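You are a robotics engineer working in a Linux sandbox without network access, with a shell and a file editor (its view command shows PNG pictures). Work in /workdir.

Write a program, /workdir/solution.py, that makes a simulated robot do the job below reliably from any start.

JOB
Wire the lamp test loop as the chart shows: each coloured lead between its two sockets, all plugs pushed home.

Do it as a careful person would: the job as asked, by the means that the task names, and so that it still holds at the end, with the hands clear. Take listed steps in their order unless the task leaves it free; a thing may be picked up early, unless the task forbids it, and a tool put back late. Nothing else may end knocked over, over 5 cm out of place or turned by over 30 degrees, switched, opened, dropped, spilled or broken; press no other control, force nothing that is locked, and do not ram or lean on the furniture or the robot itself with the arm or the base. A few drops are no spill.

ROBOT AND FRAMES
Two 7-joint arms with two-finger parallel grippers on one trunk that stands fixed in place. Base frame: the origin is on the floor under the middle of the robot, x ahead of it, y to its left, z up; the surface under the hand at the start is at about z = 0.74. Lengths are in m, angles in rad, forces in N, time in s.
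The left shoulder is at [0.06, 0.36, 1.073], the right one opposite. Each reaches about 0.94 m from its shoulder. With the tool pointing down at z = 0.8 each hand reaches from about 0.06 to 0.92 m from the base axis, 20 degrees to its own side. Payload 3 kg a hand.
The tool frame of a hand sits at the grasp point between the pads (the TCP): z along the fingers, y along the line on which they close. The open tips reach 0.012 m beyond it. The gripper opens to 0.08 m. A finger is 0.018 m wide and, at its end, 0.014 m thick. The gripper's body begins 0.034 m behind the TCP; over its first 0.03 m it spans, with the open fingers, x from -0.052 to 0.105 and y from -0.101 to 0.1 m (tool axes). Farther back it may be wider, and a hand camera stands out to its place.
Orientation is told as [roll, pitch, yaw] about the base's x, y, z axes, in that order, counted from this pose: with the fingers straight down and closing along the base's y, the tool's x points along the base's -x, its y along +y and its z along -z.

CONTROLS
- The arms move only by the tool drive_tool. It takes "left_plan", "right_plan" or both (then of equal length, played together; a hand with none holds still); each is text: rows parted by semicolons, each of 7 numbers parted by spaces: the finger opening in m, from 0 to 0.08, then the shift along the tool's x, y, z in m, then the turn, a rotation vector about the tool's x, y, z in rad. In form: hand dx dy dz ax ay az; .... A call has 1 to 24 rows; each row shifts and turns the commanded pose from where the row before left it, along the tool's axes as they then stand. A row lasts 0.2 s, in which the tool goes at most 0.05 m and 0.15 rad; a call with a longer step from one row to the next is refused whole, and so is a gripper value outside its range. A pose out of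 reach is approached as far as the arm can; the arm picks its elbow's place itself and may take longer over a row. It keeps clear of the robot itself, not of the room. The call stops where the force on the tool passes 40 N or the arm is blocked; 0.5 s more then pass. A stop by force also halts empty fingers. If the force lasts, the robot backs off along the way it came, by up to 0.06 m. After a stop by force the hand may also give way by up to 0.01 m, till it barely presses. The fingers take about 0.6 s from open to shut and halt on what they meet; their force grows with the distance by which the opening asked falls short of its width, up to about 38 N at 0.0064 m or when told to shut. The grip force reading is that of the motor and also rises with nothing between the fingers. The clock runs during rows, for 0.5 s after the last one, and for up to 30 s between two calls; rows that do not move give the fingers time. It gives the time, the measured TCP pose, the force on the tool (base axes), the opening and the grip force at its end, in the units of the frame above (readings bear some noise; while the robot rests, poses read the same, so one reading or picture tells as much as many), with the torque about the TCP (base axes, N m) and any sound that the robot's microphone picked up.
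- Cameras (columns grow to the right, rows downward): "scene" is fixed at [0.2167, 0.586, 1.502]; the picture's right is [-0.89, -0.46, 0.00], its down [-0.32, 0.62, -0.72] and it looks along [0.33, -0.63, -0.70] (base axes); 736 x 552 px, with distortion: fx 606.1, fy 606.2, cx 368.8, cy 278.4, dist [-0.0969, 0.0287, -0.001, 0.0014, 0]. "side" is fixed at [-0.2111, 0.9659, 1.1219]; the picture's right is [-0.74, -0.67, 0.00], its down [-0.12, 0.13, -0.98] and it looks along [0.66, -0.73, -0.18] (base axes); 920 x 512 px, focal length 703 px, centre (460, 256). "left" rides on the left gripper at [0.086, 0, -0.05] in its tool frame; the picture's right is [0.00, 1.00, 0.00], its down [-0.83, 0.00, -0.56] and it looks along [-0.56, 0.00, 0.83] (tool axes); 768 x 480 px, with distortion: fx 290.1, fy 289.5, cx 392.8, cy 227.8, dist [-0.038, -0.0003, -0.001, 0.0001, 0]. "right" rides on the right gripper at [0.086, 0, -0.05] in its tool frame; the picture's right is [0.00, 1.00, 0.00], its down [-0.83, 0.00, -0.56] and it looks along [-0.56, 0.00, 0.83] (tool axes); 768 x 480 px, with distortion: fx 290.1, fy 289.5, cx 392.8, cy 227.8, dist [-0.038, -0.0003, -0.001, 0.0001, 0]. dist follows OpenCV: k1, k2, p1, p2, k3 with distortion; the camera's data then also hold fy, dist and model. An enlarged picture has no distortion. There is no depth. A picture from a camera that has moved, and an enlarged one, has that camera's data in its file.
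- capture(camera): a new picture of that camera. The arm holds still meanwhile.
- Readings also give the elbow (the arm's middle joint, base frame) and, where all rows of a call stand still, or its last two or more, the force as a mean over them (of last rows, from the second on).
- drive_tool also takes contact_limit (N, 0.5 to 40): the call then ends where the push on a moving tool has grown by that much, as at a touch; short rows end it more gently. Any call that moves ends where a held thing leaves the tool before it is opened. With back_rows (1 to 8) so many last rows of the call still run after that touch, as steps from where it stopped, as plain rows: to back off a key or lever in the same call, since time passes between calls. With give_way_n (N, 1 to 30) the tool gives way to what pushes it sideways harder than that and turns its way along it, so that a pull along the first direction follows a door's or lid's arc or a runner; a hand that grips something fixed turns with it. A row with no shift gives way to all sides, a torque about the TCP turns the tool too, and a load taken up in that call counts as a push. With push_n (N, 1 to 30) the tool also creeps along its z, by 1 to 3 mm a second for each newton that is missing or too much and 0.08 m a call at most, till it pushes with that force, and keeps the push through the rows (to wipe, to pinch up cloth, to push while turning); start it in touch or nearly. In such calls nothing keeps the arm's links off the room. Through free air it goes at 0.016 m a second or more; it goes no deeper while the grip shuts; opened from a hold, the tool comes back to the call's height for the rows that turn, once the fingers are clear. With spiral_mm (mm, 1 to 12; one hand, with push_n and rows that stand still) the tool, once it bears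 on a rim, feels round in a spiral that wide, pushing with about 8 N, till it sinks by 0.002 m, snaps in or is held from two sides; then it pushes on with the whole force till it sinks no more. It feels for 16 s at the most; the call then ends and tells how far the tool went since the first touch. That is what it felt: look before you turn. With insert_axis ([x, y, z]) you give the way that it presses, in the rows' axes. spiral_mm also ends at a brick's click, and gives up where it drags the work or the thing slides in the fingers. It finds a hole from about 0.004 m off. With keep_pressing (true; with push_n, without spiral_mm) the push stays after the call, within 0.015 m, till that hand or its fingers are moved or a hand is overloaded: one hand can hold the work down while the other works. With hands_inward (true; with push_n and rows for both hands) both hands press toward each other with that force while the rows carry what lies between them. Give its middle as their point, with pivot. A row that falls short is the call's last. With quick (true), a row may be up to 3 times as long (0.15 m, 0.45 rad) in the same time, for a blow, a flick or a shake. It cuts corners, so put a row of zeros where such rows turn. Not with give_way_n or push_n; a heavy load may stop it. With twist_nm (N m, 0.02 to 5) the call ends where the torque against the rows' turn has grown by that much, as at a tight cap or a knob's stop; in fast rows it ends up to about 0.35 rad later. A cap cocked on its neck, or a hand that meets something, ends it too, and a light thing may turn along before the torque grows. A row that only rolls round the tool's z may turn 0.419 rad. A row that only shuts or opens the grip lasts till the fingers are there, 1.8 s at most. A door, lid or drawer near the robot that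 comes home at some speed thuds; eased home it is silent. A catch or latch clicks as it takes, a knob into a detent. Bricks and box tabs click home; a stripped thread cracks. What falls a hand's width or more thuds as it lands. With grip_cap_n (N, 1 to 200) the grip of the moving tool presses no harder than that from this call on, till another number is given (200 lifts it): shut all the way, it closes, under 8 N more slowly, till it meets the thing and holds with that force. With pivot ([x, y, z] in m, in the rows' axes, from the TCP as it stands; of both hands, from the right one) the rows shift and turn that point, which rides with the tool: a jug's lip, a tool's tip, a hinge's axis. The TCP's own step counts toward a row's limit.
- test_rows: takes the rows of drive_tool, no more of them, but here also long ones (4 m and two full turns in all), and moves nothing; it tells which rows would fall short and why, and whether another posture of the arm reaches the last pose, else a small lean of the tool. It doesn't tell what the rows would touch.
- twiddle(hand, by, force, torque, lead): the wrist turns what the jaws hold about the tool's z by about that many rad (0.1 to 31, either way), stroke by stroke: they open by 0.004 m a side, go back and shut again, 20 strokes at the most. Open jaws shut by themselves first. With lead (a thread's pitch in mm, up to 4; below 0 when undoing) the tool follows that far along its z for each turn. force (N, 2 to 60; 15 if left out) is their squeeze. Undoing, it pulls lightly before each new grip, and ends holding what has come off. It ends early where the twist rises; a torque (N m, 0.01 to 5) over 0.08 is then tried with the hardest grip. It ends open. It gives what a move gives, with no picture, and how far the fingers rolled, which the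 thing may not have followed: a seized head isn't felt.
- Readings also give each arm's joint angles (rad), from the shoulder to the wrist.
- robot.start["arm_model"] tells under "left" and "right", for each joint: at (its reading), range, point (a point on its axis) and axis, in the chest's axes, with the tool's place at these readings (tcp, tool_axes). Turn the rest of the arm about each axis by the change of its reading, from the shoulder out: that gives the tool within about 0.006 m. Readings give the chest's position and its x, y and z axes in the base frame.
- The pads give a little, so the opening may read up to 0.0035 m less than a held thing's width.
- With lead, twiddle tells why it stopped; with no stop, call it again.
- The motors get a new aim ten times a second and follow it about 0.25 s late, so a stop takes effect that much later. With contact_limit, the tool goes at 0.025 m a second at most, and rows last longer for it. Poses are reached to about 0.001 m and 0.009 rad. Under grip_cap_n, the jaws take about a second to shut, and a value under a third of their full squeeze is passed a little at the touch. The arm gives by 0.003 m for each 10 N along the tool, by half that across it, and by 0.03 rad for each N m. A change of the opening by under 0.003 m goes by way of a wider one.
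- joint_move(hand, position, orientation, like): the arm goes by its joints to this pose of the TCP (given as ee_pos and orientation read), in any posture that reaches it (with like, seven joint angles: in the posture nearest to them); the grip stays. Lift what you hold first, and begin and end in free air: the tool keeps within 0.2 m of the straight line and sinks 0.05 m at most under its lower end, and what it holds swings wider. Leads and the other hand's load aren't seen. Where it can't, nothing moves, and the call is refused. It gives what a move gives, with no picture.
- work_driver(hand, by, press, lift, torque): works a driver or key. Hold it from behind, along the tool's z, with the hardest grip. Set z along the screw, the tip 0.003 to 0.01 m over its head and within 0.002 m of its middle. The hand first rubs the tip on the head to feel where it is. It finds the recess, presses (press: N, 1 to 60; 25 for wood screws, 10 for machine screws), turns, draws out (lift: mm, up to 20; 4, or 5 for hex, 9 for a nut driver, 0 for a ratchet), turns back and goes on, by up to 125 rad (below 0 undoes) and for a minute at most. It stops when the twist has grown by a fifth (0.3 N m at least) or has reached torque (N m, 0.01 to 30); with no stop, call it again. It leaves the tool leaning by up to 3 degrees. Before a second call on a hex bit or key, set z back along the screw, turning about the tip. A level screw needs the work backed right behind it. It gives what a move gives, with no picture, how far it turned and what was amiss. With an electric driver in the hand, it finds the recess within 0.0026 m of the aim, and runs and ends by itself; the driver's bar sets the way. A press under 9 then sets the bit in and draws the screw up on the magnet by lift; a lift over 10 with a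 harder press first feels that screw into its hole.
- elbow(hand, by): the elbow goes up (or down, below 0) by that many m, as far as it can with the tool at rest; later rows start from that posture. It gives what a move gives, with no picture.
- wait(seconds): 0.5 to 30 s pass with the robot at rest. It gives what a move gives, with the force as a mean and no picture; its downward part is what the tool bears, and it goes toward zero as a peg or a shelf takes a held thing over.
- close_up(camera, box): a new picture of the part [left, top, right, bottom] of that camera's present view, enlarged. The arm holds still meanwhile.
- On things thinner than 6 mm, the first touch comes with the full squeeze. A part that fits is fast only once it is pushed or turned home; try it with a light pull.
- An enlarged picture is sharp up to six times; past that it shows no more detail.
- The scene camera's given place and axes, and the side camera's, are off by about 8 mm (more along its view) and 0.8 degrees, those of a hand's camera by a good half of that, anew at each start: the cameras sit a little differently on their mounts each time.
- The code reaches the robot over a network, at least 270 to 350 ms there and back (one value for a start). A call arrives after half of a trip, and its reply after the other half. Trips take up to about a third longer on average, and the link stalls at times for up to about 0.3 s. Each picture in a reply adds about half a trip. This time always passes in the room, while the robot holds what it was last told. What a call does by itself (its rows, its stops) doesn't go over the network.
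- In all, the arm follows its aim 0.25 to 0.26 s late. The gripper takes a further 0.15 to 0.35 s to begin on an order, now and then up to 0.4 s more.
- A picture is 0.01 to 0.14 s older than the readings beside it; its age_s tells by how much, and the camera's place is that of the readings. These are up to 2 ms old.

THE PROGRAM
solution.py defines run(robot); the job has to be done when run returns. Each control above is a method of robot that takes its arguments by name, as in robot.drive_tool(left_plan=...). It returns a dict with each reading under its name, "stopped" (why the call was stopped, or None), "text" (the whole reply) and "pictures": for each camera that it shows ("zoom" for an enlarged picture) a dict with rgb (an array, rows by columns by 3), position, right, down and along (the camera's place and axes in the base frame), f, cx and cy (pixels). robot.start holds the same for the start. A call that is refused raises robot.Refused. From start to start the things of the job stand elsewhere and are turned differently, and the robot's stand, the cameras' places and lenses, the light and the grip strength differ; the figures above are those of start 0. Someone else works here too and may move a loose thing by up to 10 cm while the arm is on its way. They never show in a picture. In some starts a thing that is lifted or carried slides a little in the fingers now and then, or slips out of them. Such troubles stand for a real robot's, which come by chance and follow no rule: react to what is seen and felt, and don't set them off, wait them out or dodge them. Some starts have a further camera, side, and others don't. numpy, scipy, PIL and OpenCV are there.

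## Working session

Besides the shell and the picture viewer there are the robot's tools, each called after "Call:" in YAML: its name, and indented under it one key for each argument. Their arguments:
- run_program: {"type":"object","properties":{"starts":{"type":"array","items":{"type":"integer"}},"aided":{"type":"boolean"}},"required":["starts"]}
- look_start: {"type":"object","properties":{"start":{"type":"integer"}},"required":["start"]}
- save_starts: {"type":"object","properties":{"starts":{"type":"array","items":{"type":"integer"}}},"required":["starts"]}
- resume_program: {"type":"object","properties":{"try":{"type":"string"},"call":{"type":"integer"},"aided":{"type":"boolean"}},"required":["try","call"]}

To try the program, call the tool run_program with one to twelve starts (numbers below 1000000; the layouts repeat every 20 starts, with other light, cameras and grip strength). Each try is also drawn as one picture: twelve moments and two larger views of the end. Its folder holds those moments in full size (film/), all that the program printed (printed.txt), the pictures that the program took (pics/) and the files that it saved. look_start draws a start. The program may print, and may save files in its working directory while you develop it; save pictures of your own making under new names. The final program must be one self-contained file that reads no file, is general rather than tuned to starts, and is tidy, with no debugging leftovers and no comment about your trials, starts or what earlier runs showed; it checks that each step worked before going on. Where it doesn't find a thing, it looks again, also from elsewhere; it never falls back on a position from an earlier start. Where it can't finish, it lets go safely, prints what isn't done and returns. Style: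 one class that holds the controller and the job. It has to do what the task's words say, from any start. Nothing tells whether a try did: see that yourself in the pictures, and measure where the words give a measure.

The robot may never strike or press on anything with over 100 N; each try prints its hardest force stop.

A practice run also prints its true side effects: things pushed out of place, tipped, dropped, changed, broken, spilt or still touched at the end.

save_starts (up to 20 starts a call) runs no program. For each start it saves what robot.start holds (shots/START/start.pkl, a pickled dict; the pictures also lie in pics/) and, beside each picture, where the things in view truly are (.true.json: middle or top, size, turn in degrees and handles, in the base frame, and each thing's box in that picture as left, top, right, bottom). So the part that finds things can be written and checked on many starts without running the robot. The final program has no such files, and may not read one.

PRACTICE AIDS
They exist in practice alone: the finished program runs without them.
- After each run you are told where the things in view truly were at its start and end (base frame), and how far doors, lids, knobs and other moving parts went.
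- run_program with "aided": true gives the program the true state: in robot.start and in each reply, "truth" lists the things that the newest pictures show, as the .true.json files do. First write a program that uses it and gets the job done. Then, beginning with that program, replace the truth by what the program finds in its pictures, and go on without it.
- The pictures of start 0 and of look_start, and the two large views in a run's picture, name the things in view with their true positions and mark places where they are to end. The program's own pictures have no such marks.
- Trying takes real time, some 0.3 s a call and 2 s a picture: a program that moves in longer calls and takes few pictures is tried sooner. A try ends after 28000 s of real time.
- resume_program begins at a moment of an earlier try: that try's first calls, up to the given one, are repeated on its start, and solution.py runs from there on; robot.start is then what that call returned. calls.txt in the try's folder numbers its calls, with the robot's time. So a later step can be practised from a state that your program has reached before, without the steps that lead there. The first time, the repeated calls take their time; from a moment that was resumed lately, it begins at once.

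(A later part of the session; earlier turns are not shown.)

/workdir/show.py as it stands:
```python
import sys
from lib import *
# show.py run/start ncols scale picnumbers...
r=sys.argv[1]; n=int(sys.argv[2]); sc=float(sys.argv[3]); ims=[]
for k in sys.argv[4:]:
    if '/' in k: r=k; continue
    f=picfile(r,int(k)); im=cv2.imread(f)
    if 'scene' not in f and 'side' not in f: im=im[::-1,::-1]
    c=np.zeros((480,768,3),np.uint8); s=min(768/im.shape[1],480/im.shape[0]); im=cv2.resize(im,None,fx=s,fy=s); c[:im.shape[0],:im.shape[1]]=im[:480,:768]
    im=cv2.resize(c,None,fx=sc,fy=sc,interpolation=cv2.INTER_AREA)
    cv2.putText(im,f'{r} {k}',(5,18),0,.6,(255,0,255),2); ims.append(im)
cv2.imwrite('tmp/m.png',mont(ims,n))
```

```bash
cd /workdir; grep -h -E "STEP|RESULT|Error" runs/009_*/printed.txt | cut -c1-170
```

```text
STEP 0 yellow left along=0.000 at [0.414 0.085] yaw=-96 (plug -96) lean=15 open=0.025 cost=0.54/0.04 -> socket 2 
STEP 1 yellow left along=0.000 at [0.504 0.021] yaw=-90 (plug -90) lean=15 open=0.025 cost=0.04/0.04 -> socket 0 
STEP 2 green right along=0.000 at [ 0.408 -0.089] yaw=78 (plug 78) lean=15 open=0.025 cost=0.54/0.04 -> socket 4 
STEP 3 green right along=0.065 at [ 0.482 -0.112] yaw=45 (plug 56) lean=15 open=0.016 cost=1.56/0.14 -> [ 0.42  -0.175] yaw=47 
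STEP 4 green right along=0.000 at [ 0.489 -0.153] yaw=24 (plug 36) lean=15 open=0.030 cost=0.09/0.09 -> socket 6 
STEP 5 red left along=0.000 at [ 0.526 -0.103] yaw=76 (plug 88) lean=15 open=0.030 cost=0.69/0.19 -> socket 1 
STEP 6 red left along=0.170 at [ 0.445 -0.024] yaw=-49 (plug 0) lean=15 open=0.016 cost=1.84/0.32 -> [0.405 0.17 ] yaw=-87 
STEP 7 red left along=0.000 at [0.42  0.004] yaw=-90 (plug -90) lean=15 open=0.025 cost=0.04/0.04 -> socket 3 
STEP 8 blue left along=0.230 at [0.522 0.239] yaw=-96 (plug -84) lean=20 open=0.010 cost=3.24/0.48 -> [ 0.33 -0.13] yaw=20 
STEP 9 blue right along=0.035 at [0.392 0.021] yaw=29 (plug 24) lean=15 open=0.016 cost=1.76/0.11 -> [ 0.466 -0.25 ] yaw=105 
STEP 10 blue right along=0.000 at [ 0.486 -0.208] yaw=60 (plug 72) lean=15 open=0.030 cost=0.89/0.09 -> socket 7 
STEP 11 blue left along=0.050 at [0.418 0.002] yaw=-262 (plug 98) lean=15 open=0.016 cost=1.66/0.12 -> [ 0.48 -0.07] yaw=-234 
STEP 12 blue right along=0.000 at [ 0.455 -0.022] yaw=138 (plug 138) lean=15 open=0.025 cost=0.04/0.04 -> socket 5 
RESULT 13 steps 0 misses [0, 1, 2, 3, 4, 5, 6, 7]
STEP 0 green right along=0.000 at [ 0.609 -0.053] yaw=80 (plug 80) lean=15 open=0.025 cost=0.54/0.04 -> socket 3 
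STEP 1 yellow right along=0.000 at [0.562 0.08 ] yaw=-78 (plug -78) lean=15 open=0.025 cost=0.62/0.12 -> socket 6 
STEP 2 yellow left along=0.000 at [0.671 0.096] yaw=58 (plug 58) lean=15 open=0.025 cost=0.04/0.04 -> socket 1 
STEP 3 green right along=0.035 at [ 0.714 -0.06 ] yaw=9 (plug 14) lean=15 open=0.016 cost=1.52/0.09 -> [ 0.647 -0.06 ] yaw=2 
STEP 4 green right along=0.000 at [ 0.696 -0.071] yaw=4 (plug 4) lean=15 open=0.025 cost=0.04/0.04 -> socket 5 
STEP 5 red right along=0.155 at [ 0.685 -0.278] yaw=63 (plug 82) lean=20 open=0.020 cost=2.06/0.36 -> [ 0.557 -0.39 ] yaw=38 
STEP 6 red right along=0.140 at [ 0.553 -0.369] yaw=37 (plug 56) lean=15 open=0.016 cost=1.86/0.25 -> [ 0.556 -0.42 ] yaw=49 
STEP 7 red right along=0.000 at [ 0.642 -0.31 ] yaw=20 (plug 56) lean=15 open=0.043 cost=1.30/0.45 -> socket 2 MISS
STEP 8 red left along=0.080 at [0.605 0.071] yaw=-34 (plug 22) lean=15 open=0.016 cost=1.55/0.16 -> [0.557 0.135] yaw=-37 
STEP 9 red left along=0.065 at [0.636 0.079] yaw=-30 (plug -14) lean=15 open=0.020 cost=1.57/0.18 -> [0.572 0.135] yaw=-35 
STEP 10 red left along=0.000 at [0.627 0.113] yaw=12 (plug -24) lean=15 open=0.043 cost=1.03/1.03 -> socket 0 MISS
STEP 11 red left along=0.050 at [0.572 0.129] yaw=-29 (plug -14) lean=15 open=0.020 cost=1.62/0.17 -> [0.602 0.195] yaw=-83 
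STEP 12 red left along=0.000 at [0.626 0.155] yaw=-12 (plug -48) lean=15 open=0.037 cost=1.28/0.51 -> socket 0 
STEP 13 red left along=0.000 at [0.615 0.1  ] yaw=-98 (plug -98) lean=15 open=0.025 cost=0.04/0.04 -> socket 2 MISS
STEP 14 red left along=0.000 at [0.615 0.085] yaw=-96 (plug -96) lean=15 open=0.025 cost=0.74/0.74 -> socket 2 
STEP 15 blue left along=0.140 at [0.755 0.249] yaw=-53 (plug -96) lean=15 open=0.025 cost=3.03/0.43 -> [ 0.497 -0.03 ] yaw=66 
STEP 16 blue left along=0.200 at [0.538 0.07 ] yaw=-144 (plug -16) lean=15 open=0.020 cost=4.50/1.28 -> [ 0.542 -0.165] yaw=-86 
STEP 17 blue right along=0.000 at [0.575 0.023] yaw=68 (plug 68) lean=15 open=0.025 cost=0.86/0.06 -> socket 4 
STEP 18 NO PLAN 
RESULT 18 steps 3 misses [0, 1, 2, 3, 4, 5, 6]
STEP 0 green left along=0.000 at [0.546 0.023] yaw=42 (plug 54) lean=15 open=0.030 cost=0.58/0.08 -> socket 3 
STEP 1 yellow right along=0.000 at [0.417 0.06 ] yaw=-76 (plug -76) lean=15 open=0.025 cost=0.60/0.10 -> socket 6 
STEP 2 green right along=0.000 at [ 0.582 -0.004] yaw=20 (plug 56) lean=20 open=0.043 cost=0.82/0.82 -> socket 5 
STEP 3 yellow left along=0.000 at [0.534 0.059] yaw=40 (plug 40) lean=15 open=0.025 cost=0.04/0.04 -> socket 1 
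STEP 4 red right along=0.080 at [ 0.461 -0.149] yaw=68 (plug 68) lean=15 open=0.016 cost=1.76/0.16 -> [ 0.435 -0.25 ] yaw=74 
STEP 5 red right along=0.000 at [ 0.432 -0.171] yaw=100 (plug 100) lean=15 open=0.025 cost=0.93/0.04 -> socket 2 
STEP 6 red left along=0.170 at [ 0.424 -0.063] yaw=-51 (plug -40) lean=15 open=0.016 cost=2.07/0.36 -> [0.435 0.275] yaw=-91 
STEP 7 red left along=0.000 at [0.404 0.079] yaw=-120 (plug -120) lean=15 open=0.025 cost=0.04/0.04 -> socket 0 
STEP 8 blue left along=0.140 at [0.562 0.263] yaw=-69 (plug -92) lean=15 open=0.020 cost=2.81/0.29 -> [0.33  0.155] yaw=19 
STEP 9 blue left along=0.000 at [0.48 0.17] yaw=16 (plug 16) lean=15 open=0.025 cost=0.90/0.04 -> socket 4 
STEP 10 blue left along=0.080 at [0.478 0.167] yaw=62 (plug 60) lean=15 open=0.016 cost=1.81/0.16 -> [0.435 0.035] yaw=70 
STEP 11 blue right along=0.000 at [0.465 0.111] yaw=70 (plug 70) lean=15 open=0.025 cost=0.15/0.15 -> socket 7 
RESULT 12 steps 0 misses [0, 1, 2, 3, 4, 5, 6, 7]
```

```bash
cd /workdir && grep -B6 "^True \['" runs/009_start20/printed.txt | cut -c1-150; python3 show.py 9/20 2 1 13 14; grep -h -E "again|socket \[|socket None|seated" runs/009_start30/printed.txt | cut -c1-130; grep -h -i "40 N\|REFUSED" runs/009_*/printed.txt | cut -c1-400
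```

```text
  #30 pic13 left
  #31 pic14 right
  #32 joint t=55.7 l [0.5544, 0.3305, 1.0106] o[  0 -44   0] F[0.1, -0.4, 1.2] w0.0799 e0.3498   
  #33 joint t=59.8 r [0.5541, -0.0498, 1.0099] o[  0 -44   0] F[0.5, -0.2, 0.4] w0.08 e-0.3117   
  #34 pic15 left
  #35 pic16 right
True ['yellow', 'red', 'yellow', 'red', 'green', 'blue', 'green', 'blue']
   again [0. 0.] 0.0 0.86190504
   socket None [ 0.0944 -0.4137 -0.1491 -5.     -1.7994]
   seated True [-0.5056 -0.0137 -0.0491 -5.     -6.7994]
   again [ 1. -1.] -1.99999999999999 0.90947294
   socket None [ 0.3445 -0.5697 -0.2135  2.      0.2006]
   seated True [ -0.7555  -0.2697  -1.0135   3.     -10.7994]
   again [-1. -1.] 2.0000000000000284 0.88893473
   socket None [-1.1817 -0.5078 -1.1145  2.      2.2006]
   seated True [ 1.1183 -0.3078  0.3855  0.     -3.7994]
   again [ 0.076  -0.4942] 0.66481334
   again [ 1. -1.] 0.0 0.881427
   socket None [-0.3337 -0.5117 -0.6591  3.      2.2006]
   seated True [-0.7337 -0.1117  0.0409  0.      0.2006]
   again [ 1.3365 -0.681 ] 0.6732892
   again [-0.  0.] 0.69405586
   again [1. 1.] 0.0 0.90373015
   socket None [-0.6784 -0.3057 -0.1731  3.      2.2006]
   seated False [-19.8784   5.8943  -3.0731  -6.     -10.7994]
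   again [0.5592 0.829 ] 0.6772724
   again [-2.25   -3.8971] 0.7279765
   again [2. 0.] 0.0 0.8114936
   again [-0.7386 -1.3055] 0.894131
   again [0. 1.] -2.0000000000000027 0.89313143
   socket None [-0.5854 -0.0422  0.6265  0.      6.2006]
   seated True [-2.8854 -0.4422 -0.0735  0.      8.2006]
   again [ 1. -1.] 0.0 0.9001448
   again [ 1. -1.] 0.0 0.8986904
   socket None [ 0.2216  0.3943 -0.5731  0.     -4.7994]
  #285 drive t=658.5 l [0.7666, 0.0439, 0.7905] o[ 0 -9  0] F[0.1, -1.4, -0.6] w0.0116 e0.1739 {'push_n': 18, 'spiral_mm': 5} stop
   seated True [   0.2216   -0.2057    0.4269   -2.     -100.7994]
   again [1.1941 0.9078] 0.63981897
   again [ 0. -0.] 0.8467498
   again [1. 0.] 0.0 0.859729
   socket None [-0.5407  0.6226  0.375   2.      0.2006]
   seated True [-0.8407 -0.0774  0.175   0.     -4.7994]
  #174 drive t=366.0 l [0.4201, 0.0033, 0.7543] o[  0 -15 -90] F[0.5, 0.2, 0.1] w0.0246 e0.215 {'contact_limit': 4} stopped in row 6 (left hand): the force on the tool passed its limit at 40 N (the readings are from after the stop); the commanded pose is now the measured one ['stops so far: 1, the hardest at 40 N', 'stopped in row 6 (left hand): the force on the tool passed its limit at 40 N (the 
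  #175 drive t=367.6 l [0.4201, 0.0034, 0.7543] o[  0 -15 -90] F[-0.4, -1.5, -0.7] w0.0118 e0.215   ['stops so far: 1, the hardest at 40 N']
  #176 drive t=369.7 l [0.4196, 0.0033, 0.8699] o[  0 -15 -90] F[-0.1, -1.4, -0.5] w0.0118 e0.2611   ['stops so far: 1, the hardest at 40 N']
  #177 drive t=373.1 l [0.5664, 0.033, 0.8701] o[  0 -15   0] F[1.0, 0.4, 1.1] w0.0118 e0.18   ['stops so far: 1, the hardest at 40 N']
  #178 drive t=375.5 l [0.5676, 0.0347, 0.7882] o[  0 -15   0] F[0.8, -0.4, -0.4] w0.0118 e0.1516   ['stops so far: 1, the hardest at 40 N']
  #179 drive t=377.1 l [0.5863, 0.0349, 0.7912] o[  0 -15   0] F[0.1, -0.1, 0.8] w0.0118 e0.1493   ['stops so far: 1, the hardest at 40 N']
  #181 drive t=378.5 l [0.5867, 0.0342, 0.7899] o[  0 -15   0] F[-0.3, 0.0, -0.6] w0.0118 e0.1509   ['stops so far: 1, the hardest at 40 N']
  #182 drive t=382.3 l [0.6111, 0.0342, 0.7899] o[  0 -15   0] F[1.6, -0.7, -0.7] w0.0118 e0.1502 {'contact_limit': 6} stopped in row 15 (left hand): the force on the tool changed by as much as was asked; the commanded pose now lies on the row's line, as far along as the tool got ['stops so far: 1, the hardest at 40 N', "stopped in row 15 (left hand): the force on the tool changed by as much as wa
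  #183 drive t=385.5 l [0.6161, 0.0342, 0.7901] o[  0 -14   0] F[-16.0, 4.7, 4.0] w0.0118 e0.1515 {'contact_limit': 20}  ['heard: snap', 'stops so far: 1, the hardest at 40 N']
  #184 drive t=387.5 l [0.6161, 0.0343, 0.7901] o[  0 -14   0] F[0.8, -0.8, -0.7] w0.0258 e0.1517   ['stops so far: 1, the hardest at 40 N']
  #185 drive t=389.5 l [0.6128, 0.0361, 0.8898] o[  0 -15   0] F[-0.1, -0.3, -0.1] w0.0258 e0.1858   ['stops so far: 1, the hardest at 40 N']
  #186 joint t=391.9 l [0.5342, 0.1801, 0.9547] o[ 0 21  0] F[1.2, 0.2, 0.2] w0.0258 e0.3126   ['stops so far: 1, the hardest at 40 N']
  #187 joint t=394.4 r [0.5349, -0.1994, 0.9547] o[ 0 21  0] F[0.2, 0.0, -0.2] w0.0258 e-0.3231   ['stops so far: 1, the hardest at 40 N']
  #190 joint t=399.1 r [0.39, -0.3598, 1.0599] o[0 0 0] F[-1.0, -0.3, 0.5] w0.0258 e-0.3622   ['stops so far: 1, the hardest at 40 N']
  #191 joint t=403.1 l [0.5222, 0.239, 0.8701] o[  0 -20 -96] F[-0.8, 0.5, 0.6] w0.0258 e0.3372   ['stops so far: 1, the hardest at 40 N']
  #193 drive t=408.8 l [0.5242, 0.2382, 0.7708] o[  0 -20 -96] F[0.5, 0.1, 0.7] w0.0094 e0.3246 {'contact_limit': 8}  ['stops so far: 1, the hardest at 40 N']
  #194 drive t=410.8 l [0.5244, 0.2398, 0.7553] o[  1 -20 -96] F[1.4, -0.7, 1.3] w0.0094 e0.3266 {'contact_limit': 4}  ['stops so far: 1, the hardest at 40 N']
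  #195 drive t=412.4 l [0.5242, 0.2397, 0.755] o[  1 -20 -96] F[0.9, 0.7, 2.3] w0.0028 e0.3245   ['stops so far: 1, the hardest at 40 N']
  #196 drive t=414.4 l [0.5231, 0.2398, 0.8696] o[ -1 -20 -96] F[0.2, 0.3, 0.3] w0.0025 e0.3359   ['stops so far: 1, the hardest at 40 N']
  #197 drive t=418.5 l [0.3334, -0.1297, 0.8672] o[  0 -20  20] F[0.8, 1.0, 0.2] w0.0025 e0.1278   ['stops so far: 1, the hardest at 40 N']
  #198 drive t=421.1 l [0.3296, -0.1295, 0.7637] o[  0 -20  20] F[0.4, 0.1, 0.1] w0.0025 e0.0829   ['stops so far: 1, the hardest at 40 N']
  #199 drive t=422.6 l [0.3296, -0.1294, 0.7637] o[  0 -20  20] F[-0.4, -0.1, -0.1] w0.0167 e0.0829   ['stops so far: 1, the hardest at 40 N']
  #200 drive t=425.0 l [0.3285, -0.1301, 0.8905] o[  0 -20  20] F[0.0, -0.5, -0.2] w0.0167 e0.1394   ['stops so far: 1, the hardest at 40 N']
  #201 joint t=429.1 l [0.5347, 0.1811, 0.9546] o[ 0 21  0] F[-1.2, 0.2, -0.7] w0.0167 e0.3125   ['stops so far: 1, the hardest at 40 N']
  #202 joint t=431.6 r [0.5337, -0.1994, 0.9549] o[ 0 21  0] F[-0.2, 0.0, -0.5] w0.0258 e-0.3234   ['stops so far: 1, the hardest at 40 N']
  #205 joint t=435.4 l [0.3898, 0.3599, 1.0596] o[0 0 0] F[0.0, -0.5, 0.2] w0.0167 e0.3613   ['stops so far: 1, the hardest at 40 N']
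  #206 joint t=437.9 r [0.3913, 0.0207, 0.8703] o[  0 -15  29] F[0.3, -0.3, 0.5] w0.0258 e-0.2561   ['stops so far: 1, the hardest at 40 N']
  #208 drive t=440.9 r [0.3915, 0.0229, 0.7703] o[  0 -15  29] F[-0.1, 0.7, -0.1] w0.0155 e-0.1811   ['stops so far: 1, the hardest at 40 N']
  #209 drive t=443.3 r [0.3924, 0.0204, 0.7544] o[  0 -15  29] F[-0.1, 0.2, -0.7] w0.0155 e-0.1683 {'contact_limit': 4} stopped in row 6 (right hand): the force on the tool changed by as much as was asked; the commanded pose now lies on the row's line, as far along as the tool got ['stops so far: 1, the hardest at 40 N', "stopped in row 6 (right hand): the force on the tool changed by as much as w
  #210 drive t=444.9 r [0.3924, 0.0204, 0.7545] o[  0 -15  29] F[-0.8, -1.0, 0.2] w0.0026 e-0.1683   ['stops so far: 1, the hardest at 40 N']
  #211 drive t=446.9 r [0.3922, 0.0193, 0.87] o[  0 -15  29] F[0.3, 0.5, -0.7] w0.0026 e-0.2568   ['stops so far: 1, the hardest at 40 N']
  #212 drive t=450.0 r [0.467, -0.2482, 0.8719] o[  0 -15 105] F[-0.6, 0.2, 0.9] w0.0026 e-0.3471   ['stops so far: 1, the hardest at 40 N']
  #213 drive t=452.8 r [0.4675, -0.2508, 0.7606] o[  0 -15 106] F[0.7, 0.7, -0.9] w0.0026 e-0.3688   ['stops so far: 1, the hardest at 40 N']
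  #214 drive t=454.4 r [0.4674, -0.2508, 0.7607] o[  0 -15 106] F[-0.4, 0.0, -0.6] w0.0167 e-0.3688   ['stops so far: 1, the hardest at 40 N']
  #215 drive t=456.7 r [0.4663, -0.2508, 0.8914] o[  0 -15 106] F[-0.2, 0.1, -1.2] w0.0167 e-0.3403   ['stops so far: 1, the hardest at 40 N']
  #216 joint t=460.7 r [0.5346, -0.1992, 0.9548] o[ 0 21  0] F[-0.3, 0.2, -0.5] w0.0167 e-0.3204   ['stops so far: 1, the hardest at 40 N']
  #217 joint t=463.3 l [0.5345, 0.1804, 0.9553] o[ 0 21  0] F[0.2, 0.5, 0.0] w0.0167 e0.3127   ['stops so far: 1, the hardest at 40 N']
  #220 joint t=468.0 l [0.3897, 0.3598, 1.0596] o[0 0 0] F[1.3, 0.2, -0.1] w0.0167 e0.3592   ['stops so far: 1, the hardest at 40 N']
  #221 joint t=471.0 r [0.4862, -0.2073, 0.8705] o[  0 -15  60] F[-0.8, 0.8, 0.3] w0.0167 e-0.325   ['stops so far: 1, the hardest at 40 N']
  #223 drive t=474.1 r [0.4871, -0.2089, 0.7691] o[  0 -15  60] F[-0.2, 0.1, 0.3] w0.0293 e-0.3069   ['stops so far: 1, the hardest at 40 N']
  #224 drive t=476.1 r [0.4862, -0.2062, 0.7542] o[  0 -15  60] F[-0.2, 0.3, -0.1] w0.0293 e-0.3109 {'contact_limit': 4}  ['stops so far: 1, the hardest at 40 N']
  #225 drive t=477.7 r [0.4863, -0.2062, 0.7541] o[  0 -15  60] F[0.6, 0.0, -0.1] w0.0118 e-0.3109   ['stops so far: 1, the hardest at 40 N']
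  #226 drive t=479.7 r [0.4851, -0.2057, 0.8707] o[  0 -15  60] F[-0.4, -0.2, -0.4] w0.0118 e-0.3206   ['stops so far: 1, the hardest at 40 N']
  #227 drive t=482.3 r [0.5665, -0.2605, 0.8701] o[  0 -15   0] F[-0.3, 0.3, -0.3] w0.0118 e-0.2941   ['stops so far: 1, the hardest at 40 N']
  #228 drive t=484.7 r [0.5668, -0.2629, 0.7902] o[  0 -15   0] F[0.0, 1.4, 0.4] w0.0118 e-0.282   ['stops so far: 1, the hardest at 40 N']
  #229 drive t=486.3 r [0.5861, -0.261, 0.7892] o[  0 -15   0] F[-0.2, 0.1, -0.4] w0.0118 e-0.2824   ['stops so far: 1, the hardest at 40 N']
  #231 drive t=487.8 r [0.5858, -0.2617, 0.7901] o[  0 -15   0] F[-0.1, 0.1, -0.6] w0.0118 e-0.2782   ['stops so far: 1, the hardest at 40 N']
  #232 drive t=491.7 r [0.6117, -0.2616, 0.789] o[  0 -14   0] F[2.7, 1.2, -3.6] w0.0118 e-0.2733 {'contact_limit': 6} stopped in row 16 (right hand): the force on the tool changed by as much as was asked; the commanded pose now lies on the row's line, as far along as the tool got ['stops so far: 1, the hardest at 40 N', "stopped in row 16 (right hand): the force on the tool changed by as much as 
  #233 drive t=494.7 r [0.6174, -0.2618, 0.7891] o[  0 -14   0] F[-9.6, 2.8, -2.0] w0.0118 e-0.2744 {'contact_limit': 20}  ['heard: snap', 'stops so far: 1, the hardest at 40 N']
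  #234 drive t=496.7 r [0.6174, -0.2618, 0.7891] o[  0 -14   0] F[-0.2, -1.4, -1.2] w0.0255 e-0.2744   ['stops so far: 1, the hardest at 40 N']
  #235 drive t=498.7 r [0.6111, -0.2632, 0.8931] o[  0 -14   0] F[-0.7, 0.8, -0.5] w0.0255 e-0.2896   ['stops so far: 1, the hardest at 40 N']
  #236 joint t=501.0 r [0.5346, -0.1998, 0.9549] o[ 0 21  0] F[-1.0, 0.7, -0.6] w0.0255 e-0.3158   ['stops so far: 1, the hardest at 40 N']
  #237 joint t=503.4 l [0.534, 0.18, 0.9548] o[ 0 21  0] F[0.7, 0.8, 0.4] w0.0167 e0.3138   ['stops so far: 1, the hardest at 40 N']
  #240 joint t=507.6 r [0.3902, -0.36, 1.0601] o[0 0 0] F[-0.5, -0.5, -0.4] w0.0255 e-0.3624   ['stops so far: 1, the hardest at 40 N']
  #241 joint t=513.8 l [0.4177, 0.0021, 0.8694] o[  0 -15  98] F[-0.8, 1.2, -0.4] w0.0167 e0.2427   ['stops so far: 1, the hardest at 40 N']
  #243 drive t=516.9 l [0.4201, 0.0018, 0.7703] o[  0 -15  98] F[-0.6, -1.1, -0.1] w0.0167 e0.2083   ['stops so far: 1, the hardest at 40 N']
  #244 drive t=519.2 l [0.4175, 0.0018, 0.7542] o[  0 -15  98] F[-0.6, -0.2, 0.4] w0.0165 e0.203 {'contact_limit': 4} stopped in row 6 (left hand): the force on the tool changed by as much as was asked; the commanded pose now lies on the row's line, as far along as the tool got ['stops so far: 1, the hardest at 40 N', "stopped in row 6 (left hand): the force on the tool changed by as much as was a
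  #245 drive t=520.8 l [0.4172, 0.0014, 0.7542] o[  0 -15  98] F[-0.9, 0.6, 2.2] w0.003 e0.203   ['stops so far: 1, the hardest at 40 N']
  #246 drive t=522.8 l [0.4193, 0.0026, 0.871] o[  0 -15  98] F[0.7, -0.1, 0.4] w0.0027 e0.2475   ['stops so far: 1, the hardest at 40 N']
  #247 drive t=524.4 l [0.4797, -0.0698, 0.8689] o[  0 -15 126] F[-0.1, -0.5, 0.1] w0.0027 e0.2054   ['stops so far: 1, the hardest at 40 N']
  #248 drive t=527.2 l [0.4795, -0.0692, 0.7622] o[  0 -15 127] F[0.5, 0.9, -0.3] w0.0027 e0.1796   ['stops so far: 1, the hardest at 40 N']
  #249 drive t=528.8 l [0.4795, -0.0692, 0.7622] o[  0 -15 127] F[0.3, 0.3, 0.5] w0.0172 e0.1796   ['stops so far: 1, the hardest at 40 N']
  #250 drive t=531.0 l [0.4794, -0.0682, 0.8903] o[  0 -15 127] F[-0.1, 0.0, -1.5] w0.0173 e0.2149   ['stops so far: 1, the hardest at 40 N']
  #251 joint t=536.6 l [0.5347, 0.1808, 0.9548] o[ 0 21  0] F[-0.4, 1.1, 1.0] w0.0173 e0.3126   ['stops so far: 1, the hardest at 40 N']
  #252 joint t=539.2 r [0.5344, -0.1994, 0.9554] o[ 0 21  0] F[-0.2, -0.3, 0.7] w0.0255 e-0.3199   ['stops so far: 1, the hardest at 40 N']
  #255 joint t=542.8 l [0.3902, 0.36, 1.0595] o[0 0 0] F[-0.2, -0.2, 0.2] w0.0173 e0.3588   ['stops so far: 1, the hardest at 40 N']
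  #256 joint t=546.9 r [0.455, -0.0216, 0.8697] o[  0 -15 138] F[0.0, -0.3, 0.6] w0.0255 e-0.2649   ['stops so far: 1, the hardest at 40 N']
  #258 drive t=550.0 r [0.4544, -0.0221, 0.7709] o[  0 -15 138] F[-0.1, -1.1, -0.8] w0.0255 e-0.2294   ['stops so far: 1, the hardest at 40 N']
  #259 drive t=552.1 r [0.4541, -0.0229, 0.7542] o[  0 -15 138] F[-0.1, 1.0, 1.4] w0.0257 e-0.2243 {'contact_limit': 4}  ['stops so far: 1, the hardest at 40 N']
  #260 drive t=553.7 r [0.4541, -0.0229, 0.7542] o[  0 -15 138] F[0.7, -0.8, 0.7] w0.0116 e-0.2243   ['stops so far: 1, the hardest at 40 N']
  #261 drive t=555.7 r [0.4551, -0.024, 0.8702] o[  0 -15 138] F[0.5, 0.3, -0.2] w0.0116 e-0.2669   ['stops so far: 1, the hardest at 40 N']
  #262 drive t=560.3 r [0.5661, -0.1142, 0.8686] o[  0 -15   1] F[0.1, 0.0, -0.1] w0.0116 e-0.2073   ['stops so far: 1, the hardest at 40 N']
  #263 drive t=562.7 r [0.5676, -0.1134, 0.7901] o[  0 -15  -1] F[-0.4, 0.4, -0.9] w0.0116 e-0.1828   ['stops so far: 1, the hardest at 40 N']
  #264 drive t=564.3 r [0.5855, -0.1131, 0.7909] o[  0 -15  -1] F[0.1, -0.6, 0.4] w0.0116 e-0.1819   ['stops so far: 1, the hardest at 40 N']
  #266 drive t=565.7 r [0.586, -0.1137, 0.7893] o[  0 -15  -1] F[0.0, -0.1, 0.1] w0.0116 e-0.1788   ['stops so far: 1, the hardest at 40 N']
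  #267 drive t=568.7 r [0.6022, -0.1137, 0.7895] o[  0 -15  -1] F[-1.3, -0.6, 1.7] w0.0116 e-0.1807 {'contact_limit': 6} stopped in row 11 (right hand): the force on the tool changed by as much as was asked; the commanded pose now lies on the row's line, as far along as the tool got ['stops so far: 1, the hardest at 40 N', "stopped in row 11 (right hand): the force on the tool changed by as much a
  #268 drive t=573.4 r [0.6162, -0.1137, 0.7904] o[  0 -14   0] F[-0.2, -0.2, -0.7] w0.0116 e-0.1825 {'push_n': 18, 'spiral_mm': 5} stopped in row 4 (right hand): it sank and bears again, or is held from two sides; the commanded pose is now the measured one ['the right tool went since the first touch: [0.0064, -0.0002, 0.0006]', 'heard: snap', 'stops so far: 1, the hardest at 40 N', 'stopped in ro
  #269 drive t=575.0 r [0.6162, -0.1137, 0.7904] o[  0 -14   0] F[0.5, 0.8, -0.4] w0.0258 e-0.1825   ['stops so far: 1, the hardest at 40 N']
  #270 drive t=577.0 r [0.6092, -0.1136, 0.889] o[  0 -14   0] F[-0.1, -0.5, -0.3] w0.0258 e-0.216   ['stops so far: 1, the hardest at 40 N']
< truncated lines 122-129 >
...r [0.39, -0.3607, 1.0603] o[0 0 0] F[-0.5, 0.0, -0.2] w0.0257 e-0.3652   ['stops so far: 1, the hardest at 40 N']
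  #226 joint t=525.5 l [0.5722, 0.1293, 0.8704] o[  0 -15 -29] F[0.8, 0.4, -0.5] w0.0137 e0.2917   ['stops so far: 1, the hardest at 40 N']
  #228 drive t=528.8 l [0.5713, 0.1272, 0.7699] o[  0 -15 -30] F[-0.5, -0.3, 0.2] w0.0201 e0.2658   ['stops so far: 1, the hardest at 40 N']
  #229 drive t=530.9 l [0.5715, 0.128, 0.7541] o[  0 -15 -30] F[-0.7, 0.9, 2.2] w0.0201 e0.2636 {'contact_limit': 4}  ['stops so far: 1, the hardest at 40 N']
  #230 drive t=532.6 l [0.5714, 0.1281, 0.7541] o[  0 -15 -30] F[-0.3, 0.6, 0.1] w0.0031 e0.2636   ['stops so far: 1, the hardest at 40 N']
  #231 drive t=534.8 l [0.5711, 0.1285, 0.8705] o[  0 -15 -30] F[0.4, -0.4, -1.0] w0.0031 e0.2896   ['stops so far: 1, the hardest at 40 N']
  #232 drive t=537.2 l [0.6016, 0.1952, 0.8698] o[  0 -15 -82] F[-0.1, 0.3, -1.2] w0.0031 e0.3552   ['stops so far: 1, the hardest at 40 N']
  #233 drive t=540.1 l [0.6014, 0.1958, 0.7629] o[  0 -15 -83] F[0.3, -0.5, 0.5] w0.0031 e0.3563   ['stops so far: 1, the hardest at 40 N']
  #234 drive t=541.8 l [0.6013, 0.1958, 0.7628] o[  0 -15 -83] F[0.0, -0.6, -0.1] w0.0169 e0.3563   ['stops so far: 1, the hardest at 40 N']
  #235 drive t=544.1 l [0.6019, 0.1954, 0.8886] o[  0 -15 -83] F[-0.2, -0.3, -0.6] w0.0169 e0.3597   ['stops so far: 1, the hardest at 40 N']
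  #236 joint t=547.5 l [0.6843, 0.1303, 0.9547] o[ 0 21  0] F[-0.7, -0.8, -0.8] w0.0169 e0.2781   ['stops so far: 1, the hardest at 40 N']
  #237 joint t=550.7 r [0.6851, -0.2499, 0.9555] o[ 0 21  0] F[-0.4, 0.0, -0.9] w0.0257 e-0.3234   ['stops so far: 1, the hardest at 40 N']
  #240 joint t=556.5 r [0.3899, -0.3606, 1.0605] o[0 0 0] F[-1.1, 0.5, -0.3] w0.0257 e-0.3618   ['stops so far: 1, the hardest at 40 N']
  #241 joint t=559.2 l [0.626, 0.1554, 0.8695] o[  0 -15 -12] F[0.9, 0.5, -0.1] w0.0169 e0.2893   ['stops so far: 1, the hardest at 40 N']
  #243 drive t=562.6 l [0.6258, 0.1551, 0.7713] o[  0 -15 -12] F[0.3, 0.4, -0.2] w0.037 e0.268   ['stops so far: 1, the hardest at 40 N']
  #244 drive t=564.7 l [0.6254, 0.156, 0.7541] o[  0 -15 -12] F[-1.5, 0.8, 1.2] w0.037 e0.2629 {'contact_limit': 4}  ['stops so far: 1, the hardest at 40 N']
  #245 drive t=566.4 l [0.6252, 0.156, 0.7541] o[  0 -15 -12] F[-0.9, 0.2, 1.9] w0.0113 e0.2629   ['stops so far: 1, the hardest at 40 N']
  #246 drive t=568.5 l [0.6243, 0.1578, 0.8693] o[  0 -15 -12] F[0.0, 0.9, -0.7] w0.0113 e0.2919   ['stops so far: 1, the hardest at 40 N']
  #247 drive t=570.3 l [0.7173, 0.1923, 0.8709] o[  0 -15   0] F[0.1, -0.4, 0.5] w0.0113 e0.2889   ['stops so far: 1, the hardest at 40 N']
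  #248 drive t=572.8 l [0.7174, 0.1917, 0.7895] o[  0 -15   0] F[0.0, -0.1, -0.8] w0.0113 e0.2731   ['stops so far: 1, the hardest at 40 N']
  #249 drive t=574.4 l [0.7361, 0.1923, 0.7904] o[  0 -15   0] F[0.5, 0.5, -0.5] w0.0113 e0.2762   ['stops so far: 1, the hardest at 40 N']
  #251 drive t=576.1 l [0.7359, 0.1923, 0.7891] o[  0 -15   0] F[0.1, 0.8, 0.2] w0.0113 e0.2796   ['stops so far: 1, the hardest at 40 N']
  #252 drive t=579.7 l [0.7577, 0.1919, 0.7897] o[  0 -15   0] F[0.9, -1.1, 0.1] w0.0113 e0.28 {'contact_limit': 6} stopped in row 13 (left hand): the force on the tool changed by as much as was asked; the commanded pose now lies on the row's line, as far along as the tool got ['stops so far: 1, the hardest at 40 N', "stopped in row 13 (left hand): the force on the tool changed by as much as was a
  #253 drive t=583.2 l [0.7633, 0.1919, 0.7897] o[  0 -15   0] F[-1.8, 0.2, 0.9] w0.0113 e0.2778 {'contact_limit': 20} stopped in row 13 (left hand): the force on the tool changed by as much as was asked; the commanded pose now lies on the row's line, as far along as the tool got ['heard: snap', 'stops so far: 1, the hardest at 40 N', "stopped in row 13 (left hand): the force on the tool changed b
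  #254 drive t=584.9 l [0.7637, 0.1921, 0.789] o[  0 -15   0] F[0.6, 0.2, 0.4] w0.0254 e0.2813   ['stops so far: 1, the hardest at 40 N']
  #255 drive t=587.0 l [0.7554, 0.1922, 0.8893] o[  0 -15   0] F[0.3, 0.8, -1.0] w0.0254 e0.2884   ['stops so far: 1, the hardest at 40 N']
  #256 joint t=589.5 l [0.6843, 0.1299, 0.9548] o[ 0 21  0] F[-0.2, 0.3, 0.7] w0.0254 e0.2793   ['stops so far: 1, the hardest at 40 N']
  #257 joint t=592.6 r [0.6847, -0.2499, 0.9555] o[ 0 21  0] F[-0.5, -0.1, 0.6] w0.0257 e-0.3232   ['stops so far: 1, the hardest at 40 N']
  #260 joint t=598.1 r [0.3896, -0.3606, 1.0604] o[0 0 0] F[0.2, 0.1, -0.5] w0.0257 e-0.3616   ['stops so far: 1, the hardest at 40 N']
  #261 joint t=601.8 l [0.6152, 0.1002, 0.8702] o[  0 -15 -98] F[-0.6, -0.3, -0.1] w0.0254 e0.2804   ['stops so far: 1, the hardest at 40 N']
  #263 drive t=605.3 l [0.6148, 0.0989, 0.7701] o[  0 -15 -98] F[0.2, 0.5, 0.2] w0.0254 e0.2632   ['stops so far: 1, the hardest at 40 N']
  #264 drive t=607.4 l [0.6159, 0.0991, 0.7543] o[  0 -15 -98] F[-1.4, 0.3, 2.0] w0.0254 e0.261 {'contact_limit': 4}  ['stops so far: 1, the hardest at 40 N']
  #265 drive t=609.1 l [0.616, 0.0992, 0.7543] o[  0 -15 -98] F[-0.4, -0.3, 2.8] w0.0117 e0.261   ['stops so far: 1, the hardest at 40 N']
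  #266 drive t=611.6 l [0.6152, 0.0992, 0.8691] o[  0 -15 -98] F[-0.2, 0.4, 0.6] w0.0003 e0.277  stopped in row 6 (left hand): the held thing left the tool; the commanded pose is now the measured one ['stops so far: 1, the hardest at 40 N', 'stopped in row 6 (left hand): the held thing left the tool; the commanded pose is now the measured one']
  #267 drive t=613.3 l [0.6152, 0.0992, 0.869] o[  0 -15 -98] F[0.3, -0.6, 0.4] w0.014 e0.277   ['stops so far: 1, the hardest at 40 N']
  #268 joint t=617.0 l [0.6844, 0.1297, 0.9549] o[ 0 21  0] F[0.1, 0.0, 0.3] w0.014 e0.2784   ['stops so far: 1, the hardest at 40 N']
  #269 joint t=620.1 r [0.6847, -0.2505, 0.9545] o[ 0 21  0] F[0.3, 0.8, -0.2] w0.0257 e-0.3226   ['stops so far: 1, the hardest at 40 N']
  #272 joint t=625.6 r [0.39, -0.3606, 1.0601] o[0 0 0] F[-0.6, 0.7, 0.0] w0.0257 e-0.3619   ['stops so far: 1, the hardest at 40 N']
  #273 joint t=629.2 l [0.6146, 0.0852, 0.8696] o[  0 -15 -96] F[-0.5, 0.3, 0.0] w0.014 e0.2752   ['stops so far: 1, the hardest at 40 N']
  #275 drive t=632.5 l [0.6162, 0.0838, 0.7707] o[  0 -15 -96] F[0.1, -0.4, -0.4] w0.0249 e0.2601   ['stops so far: 1, the hardest at 40 N']
  #276 drive t=634.6 l [0.6151, 0.0843, 0.7542] o[  0 -15 -96] F[-1.1, -0.3, 2.2] w0.0249 e0.257 {'contact_limit': 4}  ['stops so far: 1, the hardest at 40 N']
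  #277 drive t=636.3 l [0.6154, 0.0845, 0.7542] o[  0 -15 -96] F[0.4, -0.2, 3.0] w0.0116 e0.257   ['stops so far: 1, the hardest at 40 N']
  #278 drive t=638.3 l [0.6152, 0.084, 0.8707] o[  0 -15 -96] F[0.0, 0.0, -0.2] w0.0116 e0.2729   ['stops so far: 1, the hardest at 40 N']
  #279 drive t=641.9 l [0.7168, 0.0439, 0.8693] o[  0 -15  -1] F[0.2, 0.7, 0.3] w0.0117 e0.1704   ['stops so far: 1, the hardest at 40 N']
  #280 drive t=644.5 l [0.7166, 0.0437, 0.7895] o[  0 -15   0] F[0.1, 0.0, 0.4] w0.0116 e0.1601   ['stops so far: 1, the hardest at 40 N']
  #281 drive t=646.4 l [0.7371, 0.0445, 0.7895] o[  0 -15   0] F[-0.3, -0.7, -0.7] w0.0116 e0.16   ['stops so far: 1, the hardest at 40 N']
  #283 drive t=648.2 l [0.7371, 0.0441, 0.7906] o[  0 -15   0] F[0.1, 0.0, -0.5] w0.0116 e0.159   ['stops so far: 1, the hardest at 40 N']
  #284 drive t=650.7 l [0.748, 0.0438, 0.7899] o[  0 -15   0] F[-1.7, 0.9, -1.3] w0.0116 e0.1612 {'contact_limit': 6} stopped in row 8 (left hand): the force on the tool changed by as much as was asked; the commanded pose now lies on the row's line, as far along as the tool got ['stops so far: 1, the hardest at 40 N', "stopped in row 8 (left hand): the force on the tool changed by as much as was a
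  #285 drive t=658.5 l [0.7666, 0.0439, 0.7905] o[ 0 -9  0] F[0.1, -1.4, -0.6] w0.0116 e0.1739 {'push_n': 18, 'spiral_mm': 5} stopped in row 4 (left hand): it sank and bears again, or is held from two sides; the commanded pose is now the measured one ['the left tool went since the first touch: [0.0183, 0.0002, 0.0007]', 'heard: snap', 'stops so far: 1, the hardest at 40 N', 'stopped in row 4 (left
  #286 drive t=660.2 l [0.7666, 0.0439, 0.7905] o[ 0 -9  0] F[1.1, -0.4, 0.7] w0.0254 e0.1735   ['stops so far: 1, the hardest at 40 N']
  #287 drive t=662.3 l [0.7594, 0.044, 0.8891] o[ 0 -9  0] F[0.4, -0.7, -0.8] w0.0254 e0.1842   ['stops so far: 1, the hardest at 40 N']
  #288 joint t=664.2 l [0.6842, 0.1307, 0.955] o[ 0 21  0] F[-0.3, 0.7, 1.2] w0.0254 e0.276   ['stops so far: 1, the hardest at 40 N']
  #289 joint t=667.4 r [0.6847, -0.2504, 0.9551] o[ 0 21  0] F[0.3, 0.4, 0.0] w0.0257 e-0.3234   ['stops so far: 1, the hardest at 40 N']
  #292 joint t=672.5 r [0.3895, -0.3608, 1.0601] o[0 0 0] F[0.3, 0.0, 0.5] w0.0257 e-0.3616   ['stops so far: 1, the hardest at 40 N']
  #293 joint t=675.4 l [0.755, 0.2487, 0.8699] o[  0 -15 -53] F[-0.4, 0.2, -0.5] w0.0254 e0.3325   ['stops so far: 1, the hardest at 40 N']
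  #295 drive t=681.3 l [0.7561, 0.2497, 0.7698] o[  0 -15 -53] F[-0.4, 0.5, -0.1] w0.0254 e0.3344 {'contact_limit': 8}  ['stops so far: 1, the hardest at 40 N']
  #296 drive t=683.4 l [0.7561, 0.2499, 0.7547] o[  0 -15 -53] F[0.0, -1.2, 1.4] w0.0254 e0.3346 {'contact_limit': 4}  ['stops so far: 1, the hardest at 40 N']
  #297 drive t=685.1 l [0.756, 0.2499, 0.7545] o[  0 -15 -53] F[0.6, -1.0, 0.3] w0.0021 e0.3346   ['stops so far: 1, the hardest at 40 N']
  #298 drive t=687.3 l [0.7558, 0.2496, 0.8707] o[  0 -15 -53] F[0.2, 0.1, 0.3] w0.0016 e0.3294   ['stops so far: 1, the hardest at 40 N']
  #299 drive t=691.4 l [0.4975, -0.03, 0.8691] o[  0 -15  66] F[0.2, -0.1, -1.1] w0.0016 e0.1375   ['stops so far: 1, the hardest at 40 N']
  #300 drive t=694.3 l [0.496, -0.0301, 0.7623] o[  0 -15  66] F[0.3, -1.0, 0.2] w0.0016 e0.0971   ['stops so far: 1, the hardest at 40 N']
  #301 drive t=696.0 l [0.496, -0.0302, 0.7623] o[  0 -15  66] F[0.9, 0.1, 0.4] w0.0156 e0.0971   ['stops so far: 1, the hardest at 40 N']
  #302 drive t=698.4 l [0.4964, -0.0299, 0.8902] o[  0 -15  66] F[-0.2, 0.1, -0.1] w0.0156 e0.1463   ['stops so far: 1, the hardest at 40 N']
  #303 joint t=701.5 l [0.6846, 0.1302, 0.9544] o[ 0 21  0] F[0.2, 0.3, 0.4] w0.0156 e0.2777   ['stops so far: 1, the hardest at 40 N']
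  #304 joint t=704.6 r [0.6849, -0.2498, 0.9554] o[ 0 21  0] F[0.5, -0.3, -0.4] w0.0257 e-0.3204   ['stops so far: 1, the hardest at 40 N']
  #307 joint t=710.5 r [0.3901, -0.3607, 1.0606] o[0 0 0] F[0.1, -0.1, 0.0] w0.0257 e-0.3629   ['stops so far: 1, the hardest at 40 N']
  #308 joint t=715.0 l [0.5371, 0.0708, 0.8699] o[   0  -15 -144] F[-0.6, -0.1, 0.5] w0.0156 e0.2783   ['stops so far: 1, the hardest at 40 N']
  #310 drive t=718.3 l [0.5377, 0.0695, 0.7697] o[   0  -15 -144] F[0.2, -1.3, -0.1] w0.0206 e0.2544   ['stops so far: 1, the hardest at 40 N']
  #311 drive t=720.4 l [0.5391, 0.0707, 0.7544] o[   0  -15 -144] F[-0.6, 0.2, 0.0] w0.0206 e0.2487 {'contact_limit': 4}  ['stops so far: 1, the hardest at 40 N']
  #312 drive t=722.1 l [0.5391, 0.0708, 0.7545] o[   0  -15 -144] F[-0.7, 0.2, 0.0] w0.0029 e0.2487   ['stops so far: 1, the hardest at 40 N']
  #313 drive t=724.2 l [0.5384, 0.0704, 0.8695] o[   0  -15 -144] F[-0.8, -1.3, -0.1] w0.0027 e0.2761   ['stops so far: 1, the hardest at 40 N']
  #314 drive t=727.0 l [0.541, -0.1646, 0.8701] o[  0 -15 -87] F[0.2, 0.4, -0.3] w0.0027 e0.1687   ['stops so far: 1, the hardest at 40 N']
  #315 drive t=729.9 l [0.5417, -0.1649, 0.7633] o[  0 -15 -87] F[0.0, -1.4, 0.3] w0.0027 e0.1391   ['stops so far: 1, the hardest at 40 N']
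  #316 drive t=736.0 l [0.5417, -0.1649, 0.7633] o[  0 -15 -87] F[-0.2, -0.2, 0.0] w0.0171 e0.1391   ['stops so far: 1, the hardest at 40 N']
  #317 drive t=738.3 l [0.5418, -0.1639, 0.8895] o[  0 -15 -87] F[0.8, -0.7, -0.4] w0.0169 e0.1694   ['stops so far: 1, the hardest at 40 N']
  #318 joint t=741.2 l [0.6849, 0.1309, 0.9546] o[ 0 21  0] F[0.7, 0.3, -1.5] w0.0169 e0.2764   ['stops so far: 1, the hardest at 40 N']
  #319 joint t=744.3 r [0.6847, -0.2495, 0.9552] o[ 0 21  0] F[0.1, 0.3, 0.0] w0.0257 e-0.3227   ['stops so far: 1, the hardest at 40 N']
  #322 joint t=749.9 l [0.39, 0.36, 1.0601] o[0 0 0] F[-0.6, -0.1, 0.2] w0.0169 e0.3652   ['stops so far: 1, the hardest at 40 N']
  #323 joint t=752.4 r [0.5745, 0.0226, 0.8707] o[  0 -15  68] F[0.2, -0.2, -0.5] w0.0257 e-0.2334   ['stops so far: 1, the hardest at 40 N']
  #325 drive t=755.6 r [0.5757, 0.0233, 0.7695] o[  0 -15  68] F[0.4, 0.1, 0.0] w0.0257 e-0.2097   ['stops so far: 1, the hardest at 40 N']
  #326 drive t=757.7 r [0.5752, 0.0228, 0.7542] o[  0 -15  68] F[-0.1, 0.6, 0.7] w0.0257 e-0.2076 {'contact_limit': 4}  ['stops so far: 1, the hardest at 40 N']
  #327 drive t=759.4 r [0.5752, 0.0228, 0.7543] o[  0 -15  68] F[0.2, 0.0, 0.4] w0.0113 e-0.2076   ['stops so far: 1, the hardest at 40 N']
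  #328 drive t=761.5 r [0.5758, 0.0234, 0.8689] o[  0 -15  68] F[0.6, 0.1, 0.7] w0.0113 e-0.234   ['stops so far: 1, the hardest at 40 N']
  #329 drive t=764.4 r [0.7162, -0.104, 0.8701] o[  0 -15   0] F[-0.2, 0.7, -0.7] w0.0112 e-0.2031   ['stops so far: 1, the hardest at 40 N']
  #330 drive t=766.8 r [0.7178, -0.1047, 0.7903] o[  0 -15   0] F[0.2, 0.3, -0.8] w0.0112 e-0.1917   ['stops so far: 1, the hardest at 40 N']
  #331 drive t=768.5 r [0.7366, -0.1034, 0.7905] o[  0 -15   0] F[1.3, -0.3, 0.1] w0.0112 e-0.1909   ['stops so far: 1, the hardest at 40 N']
  #333 drive t=770.2 r [0.7369, -0.1043, 0.7893] o[  0 -15   0] F[-0.4, 0.7, -0.2] w0.0112 e-0.1908   ['stops so far: 1, the hardest at 40 N']
  #334 drive t=773.8 r [0.7599, -0.1042, 0.7904] o[  0 -15   0] F[2.2, 0.7, -0.7] w0.0112 e-0.1978 {'contact_limit': 6} stopped in row 14 (right hand): the force on the tool changed by as much as was asked; the commanded pose now lies on the row's line, as far along as the tool got ['stops so far: 1, the hardest at 40 N', "stopped in row 14 (right hand): the force on the tool changed by as much as
  #335 drive t=777.5 r [0.7658, -0.1041, 0.7903] o[  0 -15   0] F[-1.1, 0.0, 1.9] w0.0112 e-0.1952 {'contact_limit': 20} stopped in row 13 (right hand): the force on the tool changed by as much as was asked; the commanded pose now lies on the row's line, as far along as the tool got ['heard: snap', 'stops so far: 1, the hardest at 40 N', "stopped in row 13 (right hand): the force on the tool chang
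  #336 drive t=779.0 r [0.7656, -0.104, 0.7892] o[  0 -15   0] F[-0.4, 0.1, 0.1] w0.0253 e-0.1952   ['stops so far: 1, the hardest at 40 N']
  #337 drive t=781.1 r [0.758, -0.1046, 0.8892] o[  0 -15   0] F[0.0, 0.3, -0.3] w0.0253 e-0.2075   ['stops so far: 1, the hardest at 40 N']
  #338 joint t=784.0 r [0.6851, -0.2489, 0.9551] o[ 0 21  0] F[0.9, 0.0, 0.2] w0.0253 e-0.3206   ['stops so far: 1, the hardest at 40 N']
  #339 joint t=787.4 l [0.6841, 0.1297, 0.9547] o[ 0 21  0] F[-1.1, -0.4, 0.3] w0.0169 e0.2788   ['stops so far: 1, the hardest at 40 N']
```

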